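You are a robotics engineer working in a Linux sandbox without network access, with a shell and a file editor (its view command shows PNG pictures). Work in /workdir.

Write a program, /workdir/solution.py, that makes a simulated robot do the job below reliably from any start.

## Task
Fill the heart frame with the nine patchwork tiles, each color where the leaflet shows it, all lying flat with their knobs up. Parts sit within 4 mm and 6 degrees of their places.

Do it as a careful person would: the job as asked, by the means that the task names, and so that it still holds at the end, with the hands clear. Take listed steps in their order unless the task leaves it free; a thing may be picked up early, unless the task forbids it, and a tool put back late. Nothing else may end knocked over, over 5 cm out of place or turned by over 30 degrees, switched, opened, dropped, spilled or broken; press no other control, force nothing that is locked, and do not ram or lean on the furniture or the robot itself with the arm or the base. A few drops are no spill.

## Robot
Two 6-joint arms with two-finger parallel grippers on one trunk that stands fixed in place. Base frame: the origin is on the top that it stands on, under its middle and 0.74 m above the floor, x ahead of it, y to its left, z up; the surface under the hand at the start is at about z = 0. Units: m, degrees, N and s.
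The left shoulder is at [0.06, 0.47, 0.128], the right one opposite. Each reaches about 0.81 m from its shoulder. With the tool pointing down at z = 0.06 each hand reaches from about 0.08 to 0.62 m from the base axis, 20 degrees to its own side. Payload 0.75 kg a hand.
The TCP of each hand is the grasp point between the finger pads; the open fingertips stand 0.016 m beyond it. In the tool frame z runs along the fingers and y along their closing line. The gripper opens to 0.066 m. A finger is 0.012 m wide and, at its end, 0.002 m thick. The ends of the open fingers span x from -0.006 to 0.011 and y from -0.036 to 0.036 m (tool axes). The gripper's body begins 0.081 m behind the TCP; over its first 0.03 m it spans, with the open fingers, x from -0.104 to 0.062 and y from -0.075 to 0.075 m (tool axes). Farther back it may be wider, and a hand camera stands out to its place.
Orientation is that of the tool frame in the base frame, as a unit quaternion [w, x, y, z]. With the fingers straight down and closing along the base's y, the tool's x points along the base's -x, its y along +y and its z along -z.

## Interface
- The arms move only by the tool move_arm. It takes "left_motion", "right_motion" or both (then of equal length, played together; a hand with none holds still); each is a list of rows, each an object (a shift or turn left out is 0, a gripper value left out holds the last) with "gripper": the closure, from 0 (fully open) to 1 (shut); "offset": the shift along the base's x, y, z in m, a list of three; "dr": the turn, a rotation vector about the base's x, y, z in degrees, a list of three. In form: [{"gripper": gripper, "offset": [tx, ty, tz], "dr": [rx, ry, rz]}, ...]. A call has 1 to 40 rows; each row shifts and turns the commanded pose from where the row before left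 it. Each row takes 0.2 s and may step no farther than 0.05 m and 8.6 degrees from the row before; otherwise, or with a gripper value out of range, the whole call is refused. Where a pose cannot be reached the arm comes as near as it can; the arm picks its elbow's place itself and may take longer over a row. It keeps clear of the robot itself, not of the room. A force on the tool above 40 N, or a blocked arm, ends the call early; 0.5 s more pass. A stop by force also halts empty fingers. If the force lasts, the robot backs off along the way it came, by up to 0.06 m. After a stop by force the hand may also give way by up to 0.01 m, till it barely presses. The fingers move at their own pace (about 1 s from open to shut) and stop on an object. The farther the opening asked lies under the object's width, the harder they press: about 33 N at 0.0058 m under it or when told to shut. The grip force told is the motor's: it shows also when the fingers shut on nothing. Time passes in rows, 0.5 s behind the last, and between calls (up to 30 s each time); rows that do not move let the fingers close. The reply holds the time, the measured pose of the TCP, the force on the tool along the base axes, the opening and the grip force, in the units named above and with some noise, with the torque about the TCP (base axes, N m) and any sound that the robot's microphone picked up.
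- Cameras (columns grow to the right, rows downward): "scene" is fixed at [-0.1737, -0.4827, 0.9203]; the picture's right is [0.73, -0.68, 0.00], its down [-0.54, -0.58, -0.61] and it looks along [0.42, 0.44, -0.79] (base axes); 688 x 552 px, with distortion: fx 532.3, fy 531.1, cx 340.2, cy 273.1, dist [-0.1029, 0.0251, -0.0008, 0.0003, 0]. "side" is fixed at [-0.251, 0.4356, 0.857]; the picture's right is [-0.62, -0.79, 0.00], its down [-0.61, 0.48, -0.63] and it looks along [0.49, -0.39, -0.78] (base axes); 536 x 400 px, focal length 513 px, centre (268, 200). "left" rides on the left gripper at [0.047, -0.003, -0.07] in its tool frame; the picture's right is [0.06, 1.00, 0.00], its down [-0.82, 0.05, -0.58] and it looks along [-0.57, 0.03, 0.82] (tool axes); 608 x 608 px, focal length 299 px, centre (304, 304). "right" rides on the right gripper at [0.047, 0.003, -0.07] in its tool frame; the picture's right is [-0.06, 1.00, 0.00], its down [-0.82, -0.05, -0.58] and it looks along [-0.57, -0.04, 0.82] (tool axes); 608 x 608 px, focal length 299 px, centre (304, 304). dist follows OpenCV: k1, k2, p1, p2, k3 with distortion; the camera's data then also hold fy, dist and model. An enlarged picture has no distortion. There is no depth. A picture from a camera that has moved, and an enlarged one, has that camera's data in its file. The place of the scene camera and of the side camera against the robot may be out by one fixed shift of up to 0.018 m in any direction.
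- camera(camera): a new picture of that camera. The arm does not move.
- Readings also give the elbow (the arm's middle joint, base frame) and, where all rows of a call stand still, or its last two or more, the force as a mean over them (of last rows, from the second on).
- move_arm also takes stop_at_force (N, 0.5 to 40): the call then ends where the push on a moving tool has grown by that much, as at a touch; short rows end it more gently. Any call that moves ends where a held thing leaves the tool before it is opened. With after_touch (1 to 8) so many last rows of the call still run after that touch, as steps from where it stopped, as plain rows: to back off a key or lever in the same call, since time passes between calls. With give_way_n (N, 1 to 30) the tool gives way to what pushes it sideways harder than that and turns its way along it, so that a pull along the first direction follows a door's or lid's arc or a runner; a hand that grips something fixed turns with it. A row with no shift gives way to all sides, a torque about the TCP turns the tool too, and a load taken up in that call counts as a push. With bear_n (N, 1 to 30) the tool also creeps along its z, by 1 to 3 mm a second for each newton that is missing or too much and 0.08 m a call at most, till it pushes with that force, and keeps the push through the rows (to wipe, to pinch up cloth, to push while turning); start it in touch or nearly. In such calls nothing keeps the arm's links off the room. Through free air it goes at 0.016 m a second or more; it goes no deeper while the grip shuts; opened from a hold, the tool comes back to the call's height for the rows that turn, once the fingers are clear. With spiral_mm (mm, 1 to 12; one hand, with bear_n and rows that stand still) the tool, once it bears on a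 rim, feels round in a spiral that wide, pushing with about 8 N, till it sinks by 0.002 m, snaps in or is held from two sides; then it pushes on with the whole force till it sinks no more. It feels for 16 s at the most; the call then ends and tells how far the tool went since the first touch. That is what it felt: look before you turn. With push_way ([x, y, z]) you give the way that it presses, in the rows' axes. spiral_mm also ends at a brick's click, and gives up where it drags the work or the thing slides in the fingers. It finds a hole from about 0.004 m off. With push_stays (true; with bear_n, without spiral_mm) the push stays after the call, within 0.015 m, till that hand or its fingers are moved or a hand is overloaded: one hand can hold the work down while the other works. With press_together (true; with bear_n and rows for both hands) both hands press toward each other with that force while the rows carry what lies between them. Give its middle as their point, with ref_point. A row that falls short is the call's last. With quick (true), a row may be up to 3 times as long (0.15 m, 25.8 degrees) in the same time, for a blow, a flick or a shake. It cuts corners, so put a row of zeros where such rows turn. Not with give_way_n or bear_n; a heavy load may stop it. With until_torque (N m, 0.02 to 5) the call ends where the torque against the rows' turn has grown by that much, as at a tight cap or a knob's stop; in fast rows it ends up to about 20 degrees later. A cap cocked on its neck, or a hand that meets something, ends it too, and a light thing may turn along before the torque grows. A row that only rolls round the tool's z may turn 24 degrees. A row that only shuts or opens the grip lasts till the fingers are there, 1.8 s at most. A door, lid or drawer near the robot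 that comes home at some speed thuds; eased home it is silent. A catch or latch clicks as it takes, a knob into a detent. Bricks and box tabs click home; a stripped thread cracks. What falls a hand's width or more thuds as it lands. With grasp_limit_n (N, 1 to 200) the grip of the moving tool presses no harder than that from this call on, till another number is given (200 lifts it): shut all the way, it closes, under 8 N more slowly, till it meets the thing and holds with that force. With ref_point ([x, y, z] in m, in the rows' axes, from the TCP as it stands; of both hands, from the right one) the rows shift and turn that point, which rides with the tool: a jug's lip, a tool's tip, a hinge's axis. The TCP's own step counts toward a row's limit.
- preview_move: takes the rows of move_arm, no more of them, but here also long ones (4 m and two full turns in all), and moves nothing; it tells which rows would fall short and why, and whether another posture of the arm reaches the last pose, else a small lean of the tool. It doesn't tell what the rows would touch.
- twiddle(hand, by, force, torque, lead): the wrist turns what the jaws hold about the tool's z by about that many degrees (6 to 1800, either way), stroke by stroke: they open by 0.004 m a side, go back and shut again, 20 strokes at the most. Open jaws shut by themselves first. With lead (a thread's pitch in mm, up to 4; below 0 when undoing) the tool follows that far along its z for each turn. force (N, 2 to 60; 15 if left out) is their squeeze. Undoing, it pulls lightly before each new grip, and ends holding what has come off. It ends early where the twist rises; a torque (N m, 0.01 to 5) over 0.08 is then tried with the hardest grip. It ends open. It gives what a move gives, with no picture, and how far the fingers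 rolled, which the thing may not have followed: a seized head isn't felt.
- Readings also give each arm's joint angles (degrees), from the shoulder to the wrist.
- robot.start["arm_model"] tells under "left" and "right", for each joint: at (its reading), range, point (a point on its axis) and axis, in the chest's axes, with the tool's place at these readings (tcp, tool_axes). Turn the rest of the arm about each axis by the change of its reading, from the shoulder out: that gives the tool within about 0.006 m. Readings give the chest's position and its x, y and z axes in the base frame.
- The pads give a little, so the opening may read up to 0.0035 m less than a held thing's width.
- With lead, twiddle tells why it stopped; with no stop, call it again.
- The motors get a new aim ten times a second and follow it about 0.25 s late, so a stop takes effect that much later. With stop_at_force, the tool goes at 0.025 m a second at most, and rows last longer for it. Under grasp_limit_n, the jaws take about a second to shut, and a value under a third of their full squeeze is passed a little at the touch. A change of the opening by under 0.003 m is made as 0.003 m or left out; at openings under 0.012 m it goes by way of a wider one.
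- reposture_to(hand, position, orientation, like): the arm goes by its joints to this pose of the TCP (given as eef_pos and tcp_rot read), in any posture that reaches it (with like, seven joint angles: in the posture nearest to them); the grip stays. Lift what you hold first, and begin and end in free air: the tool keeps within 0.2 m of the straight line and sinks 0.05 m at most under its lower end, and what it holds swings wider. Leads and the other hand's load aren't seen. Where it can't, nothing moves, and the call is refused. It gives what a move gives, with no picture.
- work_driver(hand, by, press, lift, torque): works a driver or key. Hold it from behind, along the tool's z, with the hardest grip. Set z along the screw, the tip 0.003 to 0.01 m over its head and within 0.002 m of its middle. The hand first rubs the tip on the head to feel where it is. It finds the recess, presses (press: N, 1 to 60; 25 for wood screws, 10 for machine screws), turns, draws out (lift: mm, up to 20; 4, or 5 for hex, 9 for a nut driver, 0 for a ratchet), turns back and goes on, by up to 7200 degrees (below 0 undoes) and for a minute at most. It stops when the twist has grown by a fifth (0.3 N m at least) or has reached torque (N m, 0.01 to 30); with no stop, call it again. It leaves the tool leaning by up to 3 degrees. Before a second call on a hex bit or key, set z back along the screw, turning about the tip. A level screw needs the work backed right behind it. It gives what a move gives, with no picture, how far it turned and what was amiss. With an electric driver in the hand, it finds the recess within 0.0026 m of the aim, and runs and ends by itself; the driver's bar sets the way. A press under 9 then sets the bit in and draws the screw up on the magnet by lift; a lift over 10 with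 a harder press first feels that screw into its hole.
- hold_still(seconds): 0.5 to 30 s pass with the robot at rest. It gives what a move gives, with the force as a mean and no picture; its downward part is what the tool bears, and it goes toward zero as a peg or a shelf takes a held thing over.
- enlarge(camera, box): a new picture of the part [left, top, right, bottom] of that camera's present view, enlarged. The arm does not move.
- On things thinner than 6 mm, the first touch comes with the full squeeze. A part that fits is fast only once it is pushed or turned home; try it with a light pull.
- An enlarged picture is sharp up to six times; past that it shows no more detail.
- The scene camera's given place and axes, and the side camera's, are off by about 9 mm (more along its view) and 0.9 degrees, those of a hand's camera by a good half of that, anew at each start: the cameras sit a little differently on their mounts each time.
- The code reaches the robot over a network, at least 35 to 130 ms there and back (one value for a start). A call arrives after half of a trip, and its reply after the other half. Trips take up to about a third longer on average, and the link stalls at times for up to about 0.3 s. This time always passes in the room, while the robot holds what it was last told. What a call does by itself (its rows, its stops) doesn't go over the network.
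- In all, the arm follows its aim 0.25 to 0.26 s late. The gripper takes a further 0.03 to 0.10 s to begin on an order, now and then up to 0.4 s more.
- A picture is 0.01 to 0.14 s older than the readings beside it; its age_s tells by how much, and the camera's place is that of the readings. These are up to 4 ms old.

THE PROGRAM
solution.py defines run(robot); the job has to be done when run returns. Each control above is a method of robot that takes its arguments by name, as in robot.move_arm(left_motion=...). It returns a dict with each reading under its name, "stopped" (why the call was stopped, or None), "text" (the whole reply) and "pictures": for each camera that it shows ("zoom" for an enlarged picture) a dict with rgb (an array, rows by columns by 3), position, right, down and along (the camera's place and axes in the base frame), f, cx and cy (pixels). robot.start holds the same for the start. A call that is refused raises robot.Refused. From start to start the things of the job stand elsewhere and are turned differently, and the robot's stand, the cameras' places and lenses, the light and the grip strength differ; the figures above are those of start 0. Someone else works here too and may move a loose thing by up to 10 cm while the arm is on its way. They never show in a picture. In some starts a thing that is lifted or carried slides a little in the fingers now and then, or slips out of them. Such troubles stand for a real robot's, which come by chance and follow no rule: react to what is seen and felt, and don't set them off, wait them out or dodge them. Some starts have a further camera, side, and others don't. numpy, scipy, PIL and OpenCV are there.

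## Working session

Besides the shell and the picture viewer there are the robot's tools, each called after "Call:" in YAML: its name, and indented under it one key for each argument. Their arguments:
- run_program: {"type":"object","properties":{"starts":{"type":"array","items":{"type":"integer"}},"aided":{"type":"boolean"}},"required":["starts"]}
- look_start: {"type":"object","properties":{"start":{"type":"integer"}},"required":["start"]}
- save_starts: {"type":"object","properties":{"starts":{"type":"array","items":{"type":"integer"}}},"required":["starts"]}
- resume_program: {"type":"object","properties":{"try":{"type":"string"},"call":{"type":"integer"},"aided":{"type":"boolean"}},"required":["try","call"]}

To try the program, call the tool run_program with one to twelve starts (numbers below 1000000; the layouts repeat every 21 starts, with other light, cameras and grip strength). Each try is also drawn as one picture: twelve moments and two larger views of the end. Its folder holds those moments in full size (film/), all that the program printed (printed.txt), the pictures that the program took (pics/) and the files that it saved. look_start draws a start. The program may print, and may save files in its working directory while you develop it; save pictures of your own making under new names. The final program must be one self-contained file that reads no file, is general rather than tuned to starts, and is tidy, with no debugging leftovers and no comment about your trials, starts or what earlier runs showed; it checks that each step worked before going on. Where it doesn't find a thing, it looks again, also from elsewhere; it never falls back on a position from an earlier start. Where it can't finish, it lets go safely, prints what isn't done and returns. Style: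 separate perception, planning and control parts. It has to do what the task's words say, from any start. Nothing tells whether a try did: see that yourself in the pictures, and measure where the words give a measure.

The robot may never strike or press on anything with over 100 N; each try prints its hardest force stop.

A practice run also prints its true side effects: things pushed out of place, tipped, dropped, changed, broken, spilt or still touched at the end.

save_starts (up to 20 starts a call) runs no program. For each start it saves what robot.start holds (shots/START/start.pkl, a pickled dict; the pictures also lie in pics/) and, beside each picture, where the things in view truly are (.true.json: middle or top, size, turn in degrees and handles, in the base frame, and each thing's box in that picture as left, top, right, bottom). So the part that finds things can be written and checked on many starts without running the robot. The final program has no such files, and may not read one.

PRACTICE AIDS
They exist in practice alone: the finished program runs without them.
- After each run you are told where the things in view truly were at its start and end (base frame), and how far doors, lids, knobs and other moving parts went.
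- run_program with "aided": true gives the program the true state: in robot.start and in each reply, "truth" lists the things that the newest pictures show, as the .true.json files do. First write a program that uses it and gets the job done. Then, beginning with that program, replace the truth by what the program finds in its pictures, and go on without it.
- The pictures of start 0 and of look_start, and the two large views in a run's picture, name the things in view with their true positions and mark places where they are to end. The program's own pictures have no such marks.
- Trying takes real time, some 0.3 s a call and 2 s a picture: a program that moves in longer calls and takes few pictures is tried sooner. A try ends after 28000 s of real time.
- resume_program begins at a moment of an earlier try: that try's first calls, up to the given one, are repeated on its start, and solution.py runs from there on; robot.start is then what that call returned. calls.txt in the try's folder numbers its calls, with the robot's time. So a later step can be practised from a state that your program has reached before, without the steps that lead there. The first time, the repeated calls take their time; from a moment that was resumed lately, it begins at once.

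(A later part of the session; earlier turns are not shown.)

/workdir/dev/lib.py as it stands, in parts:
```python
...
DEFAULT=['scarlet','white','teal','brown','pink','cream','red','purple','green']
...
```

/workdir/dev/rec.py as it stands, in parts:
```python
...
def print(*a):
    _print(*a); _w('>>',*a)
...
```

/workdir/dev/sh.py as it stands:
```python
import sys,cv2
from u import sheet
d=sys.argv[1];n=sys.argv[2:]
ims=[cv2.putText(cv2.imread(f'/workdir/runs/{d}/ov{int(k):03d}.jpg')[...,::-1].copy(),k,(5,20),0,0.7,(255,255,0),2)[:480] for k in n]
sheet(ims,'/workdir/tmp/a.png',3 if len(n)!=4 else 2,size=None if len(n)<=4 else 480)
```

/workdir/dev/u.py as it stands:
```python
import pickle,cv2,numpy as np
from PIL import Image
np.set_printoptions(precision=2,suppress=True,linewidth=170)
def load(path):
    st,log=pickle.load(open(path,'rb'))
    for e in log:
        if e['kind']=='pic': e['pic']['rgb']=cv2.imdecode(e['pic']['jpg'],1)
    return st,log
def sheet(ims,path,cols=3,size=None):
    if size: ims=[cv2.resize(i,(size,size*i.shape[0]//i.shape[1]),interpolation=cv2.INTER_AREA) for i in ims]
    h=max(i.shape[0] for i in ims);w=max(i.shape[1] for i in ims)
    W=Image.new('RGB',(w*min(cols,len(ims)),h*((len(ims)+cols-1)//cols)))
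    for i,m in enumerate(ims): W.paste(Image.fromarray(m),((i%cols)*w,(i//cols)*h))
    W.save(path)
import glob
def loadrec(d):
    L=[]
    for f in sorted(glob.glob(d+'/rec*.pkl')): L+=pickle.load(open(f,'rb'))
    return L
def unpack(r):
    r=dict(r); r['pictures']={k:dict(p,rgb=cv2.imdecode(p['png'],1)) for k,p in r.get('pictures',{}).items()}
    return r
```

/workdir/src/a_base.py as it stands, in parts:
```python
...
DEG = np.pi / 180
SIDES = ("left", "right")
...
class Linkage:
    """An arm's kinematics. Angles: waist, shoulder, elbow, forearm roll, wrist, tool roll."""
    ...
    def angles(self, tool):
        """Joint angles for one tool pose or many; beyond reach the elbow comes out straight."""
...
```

```bash
cd /workdir && rm -f tmp/a.png && (cd dev; python sh.py 011_start11 118 215 217 238 257 278); awk '/^\[(20[0-9]|21[0-9]|22[0-9]|23[0-8])\]/' runs/011_start11/log.txt | sed 's/  */ /g' | cut -c1-140; grep STATE runs/011_start11/log.txt | tail -1
```

```text
[202] pic cre:80/100/2j1.04
[202] pick hover [-0.4 -0.3 33.8]
[204] pic cre:70/100/1
[204] pick down [ 0.6 -1.0 0.1]
[205] grip 14.4
[207] pic cre:61/100/1
[207] in hand [-0.6 -0.1 0.7 0.2 -0.6 0.2]
[207] CARRY cream 2.7 True [29.7 99.7 -0.5]
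[209] pic cre:61/100/0 fra:47/99/3 sca:52/100/1 tea:37/100/1 bro:34/100/0
[211] pic cre:61/100/0 fra:39/100/1 sca:48/100/1 tea:40/98/1 bro:42/100/0
[211] hover [ 1.0 -0.1 24.0 -0.0 0.0 -0.3] room 0.5 of 1.3 [ 0.5 -1.4 1.7]
[213] pic cre:61/100/0 fra:38/99/1 sca:47/100/1 tea:44/96/1 bro:47/97/0
[213] hover [-0.1 -0.9 13.4 0.1 -0.2 -0.1] room 1.3 of 1.3 [ 0.2 -1.3 1.6]
[215] pic cre:61/100/1j1.07 fra:30/100/1 sca:34/100/0 tea:54/100/1 bro:50/100/0
[215] in? [-0.1 -0.7 0.8 0.3 -0.0 0.1] rise 1.0 [ 0.4 -0.3 2.9]
[217] pic cre:41/100/30J2.28 !fra:27/57/1 !fra:27/54/4J1.22
[221] pic gre:100/100/1
[223] pic red:95/98/0 pur:88/98/0
[223] found frame [213.3 43.0 38.1]
[223] CARRY cream 2.0 True [29.7 99.7 -0.5]
[226] pic cre:60/100/5J1.25 fra:45/100/2 sca:58/100/1 tea:40/100/2
[228] pic cre:60/100/0 fra:42/96/1 sca:53/100/0 tea:43/98/1
[228] hover [-0.1 -0.3 26.3 -0.3 -0.1 0.2] room 1.1 of 1.3 [ 0.2 -1.6 1.6]
[230] pic cre:60/100/0 fra:45/92/1 !sca:64/84/0 tea:46/98/0
[230] hover [ 1.0 -0.7 15.3 0.2 -0.2 0.1] room 0.3 of 1.4 [ 0.4 -0.7 1.6]
[232] pic cre:60/98/0 fra:44/87/2 sca:63/85/0 tea:48/95/0 bro:42/94/1
[232] hover [-0.0 0.7 14.9 0.1 -0.2 -0.2] room 0.6 of 1.4 [ 1.3 -1.3 1.5]
[234] pic cre:60/100/0 fra:46/90/1 sca:62/88/0 tea:46/98/0 bro:42/97/0
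[234] hover [-0.1 -0.5 14.8 0.1 0.1 -0.3] room 1.2 of 1.3 [ 0.0 -1.3 1.3]
[236] pic cre:60/100/0 fra:44/78/1 !sca:67/77/0 tea:53/98/0 bro:44/92/0
[236] in? [-0.2 -0.4 1.0 0.2 0.3 -0.1] rise 1.3 [ 0.0 -1.1 1.4]
[238] pic cre:59/100/26J2.50 !fra:43/54/1 !fra:43/54/1
[196] STATE sca(-1.6 -1.5 -0.1d) whi(-0.5 -1.4 -0.2d) tea(-0.8 -2.6 -0.1d) bro(-1.0 -1.7 0.1d) pin(-0.5 -0.1 -0.5d) [213.1  42.9  38.7] 130.3
```

View /workdir/tmp/a.png

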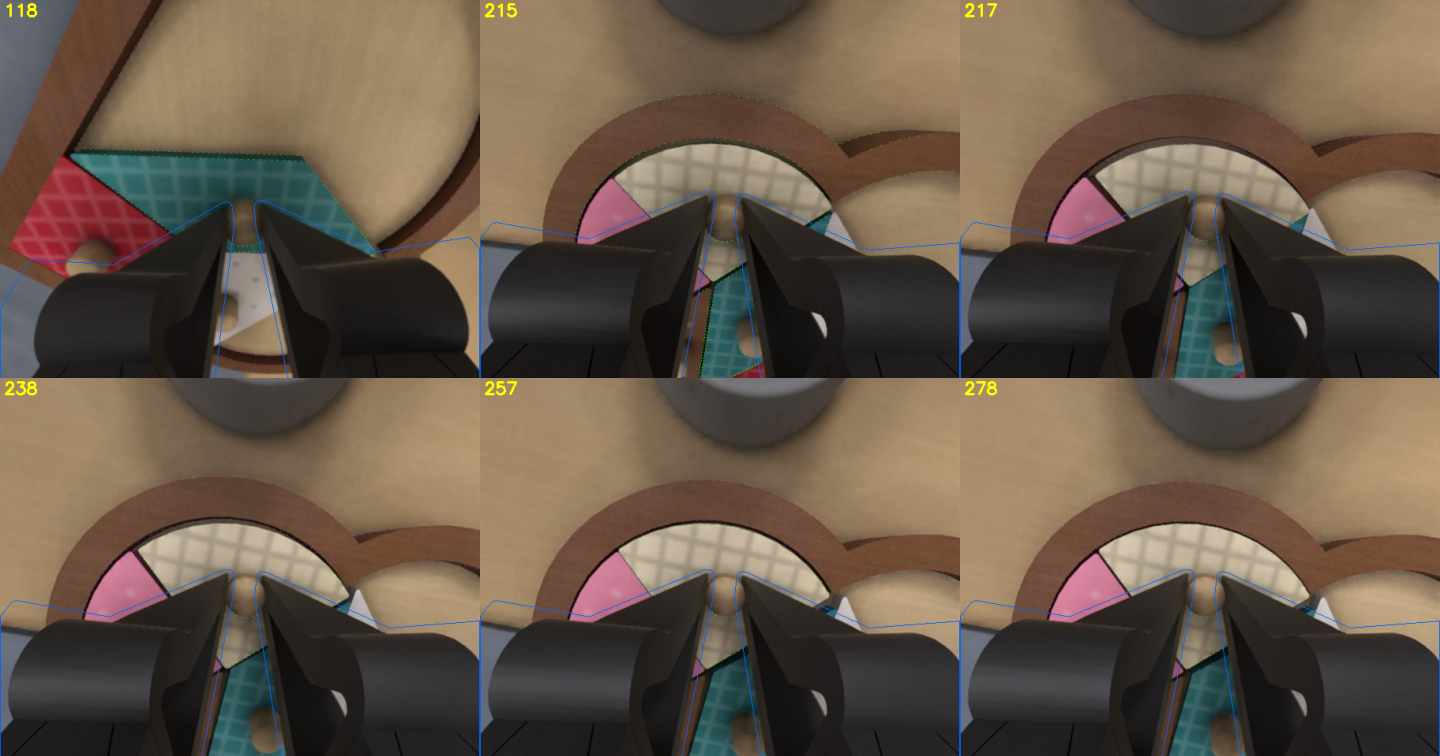

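```bash
cd /workdir/dev && rm -f ../tmp/a.png && python -c "
from u import *
ims=[cv2.imread('../runs/011_start11/ov%d.jpg'%k)[...,::-1] for k in (217,257)]
sheet([cv2.resize(i,None,fx=1.2,fy=1.2) for i in ims],'../tmp/a.png',2)"
```

```text
(no output)
```

View /workdir/tmp/a.png

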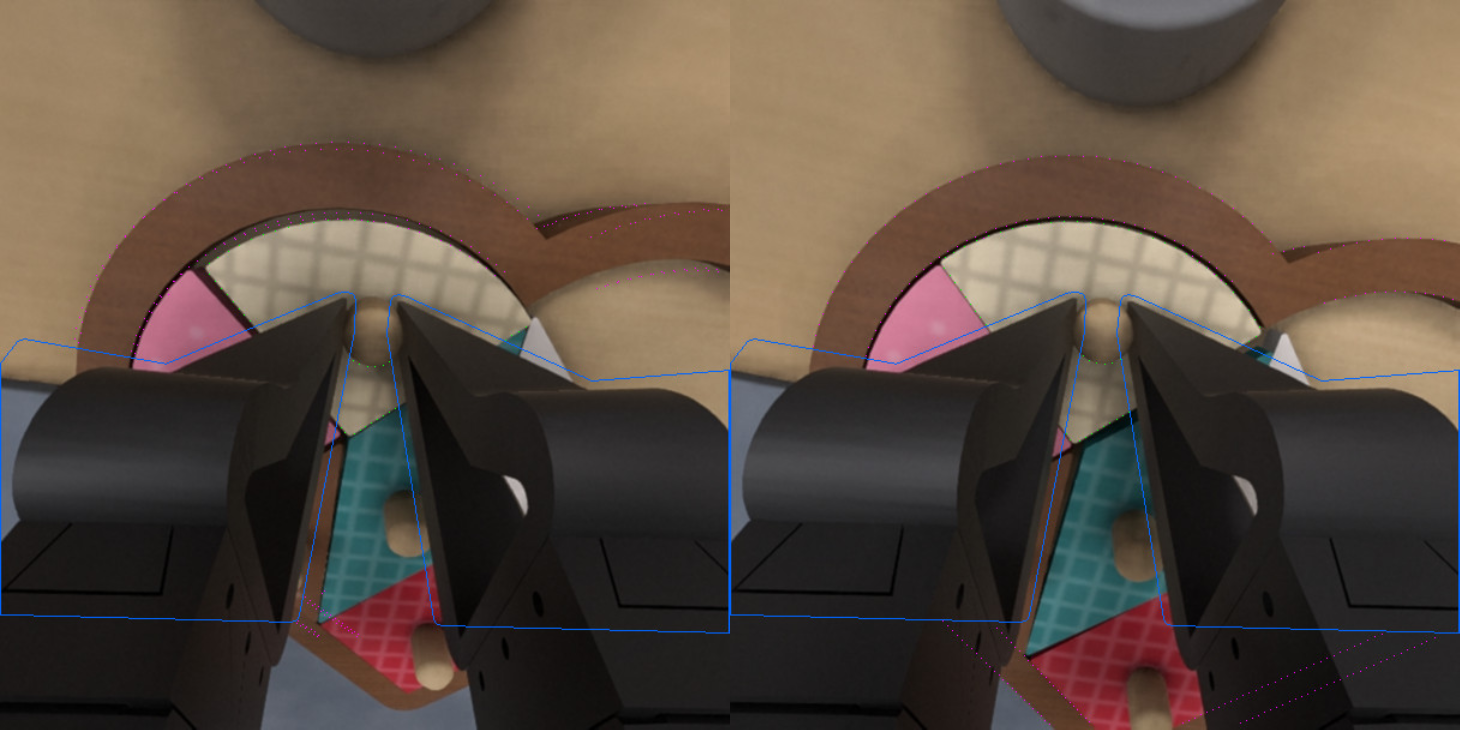

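```bash
cd /workdir && rm -f tmp/a.png && (cd dev; python sh.py 011_start19 246 248 250 281 285 287); awk -F'[][]' '$2>=228 && $2<=335' runs/011_start19/log.txt | grep -v -e 'pick ' -e ' grip' | sed 's/  */ /g' | cut -c1-150
```

```text
[228] pic red:89/100/1 pur:81/100/0
[230] pic red:75/100/1
[233] pic red:68/100/0 pur:68/97/1
[233] in hand [0.3 0.1 0.1 0.2 0.4 0.0]
[233] CARRY red 0.6 True [99.7 29.7 -0.5]
[235] pic red:68/91/0 fra:22/100/2 whi:60/100/3 cre:39/100/2
[237] pic red:68/88/7J1.14 fra:16/100/1 whi:51/100/1 cre:31/100/1
[237] hover [-1.6 0.6 14.7 0.6 3.5 0.4] room -1.2 of 0.7 [-0.3 0.7 -0.8]
[239] pic red:68/83/0 fra:16/92/1 whi:50/100/1
[239] hover [-0.5 -0.8 14.7 -0.3 -0.2 0.1] room 0.2 of 0.8 [ 1.4 -1.9 0.1]
[241] pic red:67/84/0 fra:15/93/1 whi:50/100/1
[241] hover [-0.3 -0.5 13.8 -0.3 -0.3 -0.2] room 0.4 of 0.8 [ 1.3 -1.2 -0.2]
[244] pic red:68/91/21J2.93 fra:15/100/1 whi:48/100/0
[244] in? [ 1.2 -0.9 4.9 -1.7 -9.7 -0.4] rise 12.5 [-2.8 1.7 9.0]
[246] pic red:68/98/18J3.17 fra:14/100/3 whi:49/100/1
[246] in? [ 2.1 -1.1 6.5 -1.2 -7.4 1.9] rise 12.3 [-0.7 0.1 1.2]
[248] pic red:68/96/1j1.07 fra:20/98/5 !whi:62/45/1 tea:31/100/0 cre:40/100/0
[250] pic red:68/100/4J1.28 !fra:16/42/2
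[255] pic gre:73/100/0
[257] pic gre:100/95/1
[257] found frame [326.8 46.6 37.7]
[257] CARRY red 3.6 False [202.5 -35.0 17.0]
[260] pic red:68/100/1 fra:43/99/2 sca:51/100/1
[262] put down 30.2 22.3 [205.0 -40.4 17.8]
[264] PICK red right 1.2 lean -8.0 True [205.0 -40.4 17.8] 1.0
[267] pic fra:40/100/2 red:100/100/3 sca:66/100/1 tea:36/100/0 bro:72/89/0
[270] pic fra:17/100/1 red:84/100/1 sca:32/100/0
[272] pic red:69/98/1
[275] pic red:65/100/1j1.05
[275] in hand [0.6 2.3 1.3 0.5 0.1 0.3]
[275] CARRY red 0.6 True [99.7 29.7 -0.5]
[277] pic red:65/94/0 whi:35/100/2 tea:55/100/3 pin:44/100/0 cre:53/100/0
[279] pic red:65/98/1j1.04 tea:37/100/1
[279] hover [-3.9 4.0 9.6 -1.0 -0.2 0.1] room -2.7 of 0.9 [3.5 3.2 0.8]
[281] pic red:65/100/0 tea:41/100/0
[281] hover [-0.1 -1.0 17.4 0.3 0.2 0.3] room 0.9 of 0.9 [3.6 5.2 0.3]
[283] pic red:65/100/1j1.04 fra:12/100/1 whi:32/100/1
[283] in? [ 0.2 -2.6 1.6 0.4 0.2 -0.1] rise 1.9 [4.1 5.8 1.7]
[285] pic red:65/100/28J2.46 fra:10/100/0 whi:30/100/1 tea:33/100/1
[285] settle [ 0.3 -1.0 6.4] -1.4 rise 9.9 [-2.9 -4.5 -2.2]
[287] pic red:63/98/29J3.76 whi:35/100/2 tea:32/100/1
[287] settle [0.2 3.6 9.1] 2.9 rise 13.4 [-4.5 -6.6 -1.0]
[288] NOTE 288 right hand out of reach, approached as far as the arm can row 1 (row 1: the arm is stretched; short by 0.006 m and 4.0 degrees)
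[289] CARRY red 3.7 False [202.5 -35.0 17.0]
[291] pic red:63/100/3J1.31 fra:19/93/1
[293] put down 25.0 17.0 [198.8 -47.8 18.0]
[295] PICK red right 1.7 lean -12.0 True [198.8 -47.8 18.0] 0.4
[297] pic fra:27/96/1 red:100/100/1 sca:32/100/0 whi:38/100/2
[300] pic fra:12/86/1 red:89/100/1
[302] pic red:68/100/1
[305] pic red:63/94/1
[305] in hand [ 0.3 0.4 0.1 -1.3 0.5 0.5]
[305] CARRY red 0.0 True [99.7 29.7 -0.5]
[307] pic red:62/96/0 fra:10/100/1 whi:35/100/1 tea:55/100/1 pin:59/100/0 cre:59/100/0
[309] pic red:62/90/0 whi:36/100/0 tea:42/100/0 cre:33/100/0
[309] hover [-0.4 1.1 14.3 -0.6 0.9 0.3] room 0.9 of 1.9 [2.8 3.7 0.6]
[311] pic red:62/96/0 tea:47/100/0 cre:40/100/0
[311] hover [-0.7 1.1 20.1 0.4 0.1 0.1] room 0.9 of 1.9 [1.7 2.7 1.3]
[313] pic red:62/98/0 whi:34/100/1 tea:43/100/1 cre:36/100/0
[313] hover [-0.6 0.3 16.6 0.2 0.1 0.1] room 1.6 of 1.9 [1.4 2.5 0.0]
[316] pic red:62/98/1j1.05 fra:11/96/0 whi:34/100/0 tea:31/95/0
[316] in? [-0.4 -0.0 1.5 0.6 0.2 -0.2] rise 2.0 [1.8 0.9 2.3]
[318] pic red:63/98/11J1.65 fra:11/100/0 whi:33/100/0
[318] settle [-0.1 -1.8 0.3] -0.2 rise 1.3 [1.3 1.8 2.6]
[320] pic red:62/96/6J1.48 fra:10/100/0 whi:33/100/0 tea:30/100/0
[320] settle [ 0.6 -1.3 1.4] 1.2 rise 2.6 [-0.9 -0.4 -0.2]
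[322] pic red:63/100/25J4.11 fra:10/100/1 whi:33/100/0 tea:31/95/0
[322] settle [-1.0 0.0 -0.1] 2.9 rise 1.0 [-1.0 -1.7 3.6]
[327] pic fra:65/100/1 red:100/98/1 pur:89/98/1 sca:53/100/0 whi:81/100/1 tea:100/100/0 bro:96/97/1 pin:63/100/0 cre:81/100/0
[327] rise 0.9
[327] STATE sca(-1.1 -1.0 0.2d) whi(-1.6 -0.1 1.5d) tea(-1.4 -0.6 1.6d) bro(-0.6 -1.8 1.4d) pin(-1.1 -0.1 0.0d) cre(0.4 0.5 0.1d) red(-2.1 1.2 3.3d) [
[327] PICK purple left 1.6 lean -12.0 True [337.3 257.7 17.9] 0.2
[330] pic fra:11/100/1 pur:100/100/2
[333] pic pur:100/100/1
[335] pic pur:98/100/1
```

View /workdir/tmp/a.png

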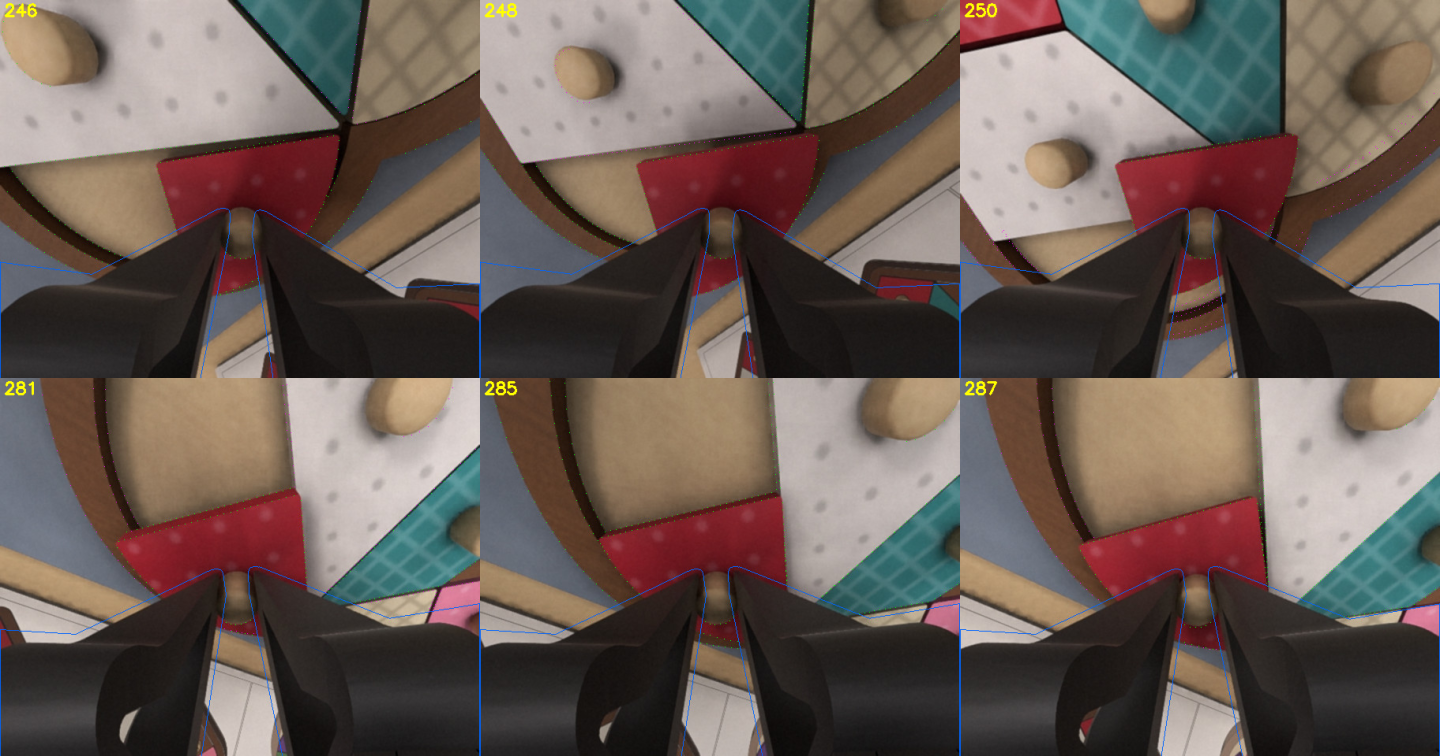

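```bash
cd /workdir/dev && cat > t_stats.py <<'E'
from lib import *
import re
rows=[]
for d in sorted(sum([glob.glob('/workdir/runs/'+a) for a in sys.argv[1:]],[])):
    L=loadrec(d);st=unpack(L[0][2]);links={k:Linkage(st,k) for k in SIDES}
    snaps={r['n']:r for n,k,r in L if n=='snap'};ns=sorted(snaps)
    cur=None
    for line in open(d+'/log.txt'):
        m=re.match(r'\[(\d+)\]\s+(\S+)(.*)',line)
        if not m: continue
        n=int(m[1]);k=m[2];v=[float(x) for x in re.findall(r'-?\d+\.\d+',m[3])]
        if k=='PICK': lean=v[1];side=m[3].split()[1]
        if k=='CARRY' and 'True' in line: cur=dict(run=d.split('/')[-1],tile=m[3].split()[0],lean=lean,side=side,hov=[],ins=[],set=[],J=[]);rows.append(cur)
        if k=='pic': pic=m[3]
        if k=='hover': cur['hov'].append(v);cur['elbow']=links[side].angles(snaps[n]['belief']['read'][side])[2]/DEG
        if k=='in?': cur['ins'].append(v)
        if k=='settle': cur['set'].append(v);cur['J'].append(int(re.match(r'\s*\S+?:\d+/\d+/(\d+)',pic)[1]))
rows=[r for r in rows if r['hov']]
def show(name,R):
    if not R: return
    S=[r for r in R if r['set']];f=np.array([r['set'][0] for r in S]);l=np.array([r['set'][-1] for r in S]);h=np.array([x for r in R for x in r['hov'][1:]])
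    print('%-12s n%3d hov %.1f (sd xy %.1f z %.1f) caught %.2f settles %.1f first xy %.1f yaw %.1f z %.1f+-%.1f last xy %.1f yaw %.1f J %.0f Fz max %.0f'%(name,len(R),np.mean([len(r['hov']) for r in R]),np.median(np.hypot(h[:,0],h[:,1])),h[:,2].std(),np.mean([r['ins'][0][6]>5 for r in R if r['ins']]),np.mean([len(r['set']) for r in S]),np.hypot(f[:,0],f[:,1]).mean(),abs(f[:,3]).mean(),f[:,2].mean(),f[:,2].std(),np.hypot(l[:,0],l[:,1]).mean(),abs(l[:,3]).mean(),np.mean([r['J'][0] for r in S]),l[:,7].max()))
for t in DEFAULT: show(t,[r for r in rows if r['tile']==t])
for a,b in ((0,2),(2,6),(6,10),(10,40)): show('lean %d'%a,[r for r in rows if a<=abs(r['lean'])<b])
for a,b in ((0,35),(35,45),(45,60),(60,180)): show('elbow %d'%a,[r for r in rows if a<=r['elbow']<b])
E
python t_stats.py '009*' '01[01]*'
```

```text
Traceback (most recent call last):
  File "/workdir/dev/t_stats.py", line 15, in <module>
    if k=='hover': cur['hov'].append(v);cur['elbow']=links[side].angles(snaps[n]['belief']['read'][side])[2]/DEG
                                                                        ~~~~~^^^
KeyError: 37
```

```bash
cd /workdir/dev && python t_stats.py '01[01]*'; for d in ../runs/011*; do grep STATE $d/log.txt | tail -1 | cut -d' ' -f3- | cut -d'[' -f1; done
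```

```text
scarlet      n 10 hov 1.8 (sd xy 1.0 z 3.2) caught 0.00 settles 1.4 first xy 0.6 yaw 0.3 z 1.9+-2.1 last xy 0.5 yaw 0.1 J 5 Fz max 5
white        n 12 hov 2.2 (sd xy 0.7 z 3.1) caught 0.00 settles 2.1 first xy 1.2 yaw 0.2 z 2.6+-2.3 last xy 0.5 yaw 0.3 J 8 Fz max 6
teal         n 11 hov 2.1 (sd xy 0.8 z 2.2) caught 0.00 settles 2.5 first xy 1.2 yaw 0.7 z 1.5+-1.4 last xy 1.0 yaw 0.5 J 14 Fz max 5
brown        n 10 hov 2.1 (sd xy 1.1 z 1.2) caught 0.00 settles 1.6 first xy 1.1 yaw 0.3 z 0.6+-0.6 last xy 0.6 yaw 0.2 J 7 Fz max 6
pink         n 10 hov 2.6 (sd xy 0.8 z 1.4) caught 0.00 settles 1.2 first xy 0.6 yaw 0.6 z 0.4+-0.2 last xy 0.6 yaw 0.4 J 7 Fz max 7
cream        n 13 hov 3.2 (sd xy 0.9 z 2.2) caught 0.09 settles 2.1 first xy 1.4 yaw 0.7 z 2.5+-2.0 last xy 0.9 yaw 0.4 J 10 Fz max 6
red          n 14 hov 3.6 (sd xy 1.2 z 4.4) caught 0.33 settles 2.6 first xy 1.4 yaw 0.9 z 2.3+-1.9 last xy 0.8 yaw 1.1 J 10 Fz max 5
purple       n 10 hov 2.5 (sd xy 0.5 z 1.2) caught 0.00 settles 2.1 first xy 1.1 yaw 0.3 z 0.9+-1.6 last xy 0.6 yaw 0.3 J 4 Fz max 6
green        n  9 hov 3.1 (sd xy 1.0 z 2.0) caught 0.00 settles 2.2 first xy 1.3 yaw 0.3 z 0.5+-0.9 last xy 0.7 yaw 0.3 J 4 Fz max 6
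lean 0       n 58 hov 2.5 (sd xy 0.9 z 2.3) caught 0.04 settles 1.8 first xy 1.1 yaw 0.4 z 0.9+-1.1 last xy 0.6 yaw 0.4 J 6 Fz max 7
lean 2       n 15 hov 2.5 (sd xy 0.9 z 3.1) caught 0.00 settles 1.8 first xy 1.1 yaw 0.5 z 2.2+-1.9 last xy 0.8 yaw 0.3 J 9 Fz max 6
lean 6       n 18 hov 2.9 (sd xy 1.0 z 3.1) caught 0.12 settles 2.7 first xy 1.2 yaw 1.0 z 2.9+-2.7 last xy 0.7 yaw 0.5 J 13 Fz max 5
lean 10      n  8 hov 3.4 (sd xy 0.9 z 4.0) caught 0.17 settles 2.5 first xy 1.1 yaw 0.7 z 2.4+-2.2 last xy 0.6 yaw 1.0 J 10 Fz max 5
elbow 0      n  7 hov 2.0 (sd xy 1.0 z 3.6) caught 0.00 settles 2.5 first xy 1.0 yaw 1.3 z 5.7+-2.3 last xy 1.4 yaw 0.8 J 19 Fz max 3
elbow 35     n 31 hov 2.8 (sd xy 0.9 z 3.8) caught 0.17 settles 2.4 first xy 1.3 yaw 0.5 z 2.4+-1.6 last xy 0.7 yaw 0.6 J 7 Fz max 6
elbow 45     n 27 hov 2.6 (sd xy 0.9 z 2.6) caught 0.00 settles 1.7 first xy 0.9 yaw 0.4 z 0.8+-0.9 last xy 0.6 yaw 0.3 J 7 Fz max 7
elbow 60     n 34 hov 2.6 (sd xy 0.9 z 1.0) caught 0.00 settles 1.8 first xy 1.1 yaw 0.4 z 0.4+-0.3 last xy 0.6 yaw 0.3 J 7 Fz max 6
sca(-0.9 -1.1 -0.2d) whi(-1.2 -0.9 0.5d) tea(-1.7 -1.2 -0.4d) bro(-0.6 -0.5 -1.1d) pin(-1.0 0.3 -0.1d) cre(-0.3 0.2 -0.5d) red(-0.7 0.9 1.3d) pur(-1.5 -0.9 -0.2d) gre(-0.4 0.3 -0.0d) 
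sca(-1.6 -1.5 -0.1d) whi(-0.5 -1.4 -0.2d) tea(-0.8 -2.6 -0.1d) bro(-1.0 -1.7 0.1d) pin(-0.5 -0.1 -0.5d) 
sca(-1.3 -0.7 0.8d) whi(-2.5 -0.9 0.5d) tea(-1.5 -1.1 0.5d) bro(-0.8 -1.0 -0.5d) pin(-1.3 -0.4 -0.2d) cre(-1.3 -0.1 -0.5d) red(-0.5 1.0 0.1d) pur(-0.8 -0.8 0.3d) gre(-0.9 0.9 -0.4d) 
sca(-1.4 -1.4 0.2d) whi(-2.5 -0.9 0.4d) tea(-1.9 -0.8 1.1d) bro(-0.9 -1.8 1.3d) pin(-1.2 -0.5 0.4d) cre(-0.2 0.1 0.7d) red(-2.4 2.2 2.4d) pur(-2.1 -0.7 0.2d) gre(-0.3 0.5 -0.7d) 
sca(-1.1 -0.1 -1.1d) whi(-2.3 -0.9 -0.5d) tea(-1.3 -1.1 -0.6d) bro(-1.1 -1.6 -0.4d) pin(-1.4 -0.4 0.6d) cre(0.6 0.1 -0.4d) red(-0.4 0.6 -0.8d) pur(-2.8 -1.1 0.6d) gre(-1.4 -0.6 0.5d) 
sca(-0.9 -0.4 1.0d) whi(-2.1 -0.4 0.6d) tea(-1.7 -0.8 0.6d) bro(-0.8 -1.2 0.9d) pin(-1.2 0.2 -0.2d) cre(0.2 0.8 -0.4d) red(-0.5 1.5 0.9d) pur(-2.4 -0.9 -0.0d) gre(-0.3 -1.0 -0.5d) 
sca(-1.3 -1.0 -0.0d) whi(-2.0 -1.0 -0.8d) tea(-0.4 -0.2 -0.8d) bro(-0.6 -0.4 -0.3d) pin(-1.5 -1.1 1.0d) cre(-0.4 -1.1 0.5d) red(-0.7 0.4 0.2d) pur(-2.6 0.2 0.2d) gre(-0.4 0.0 0.3d) 
```

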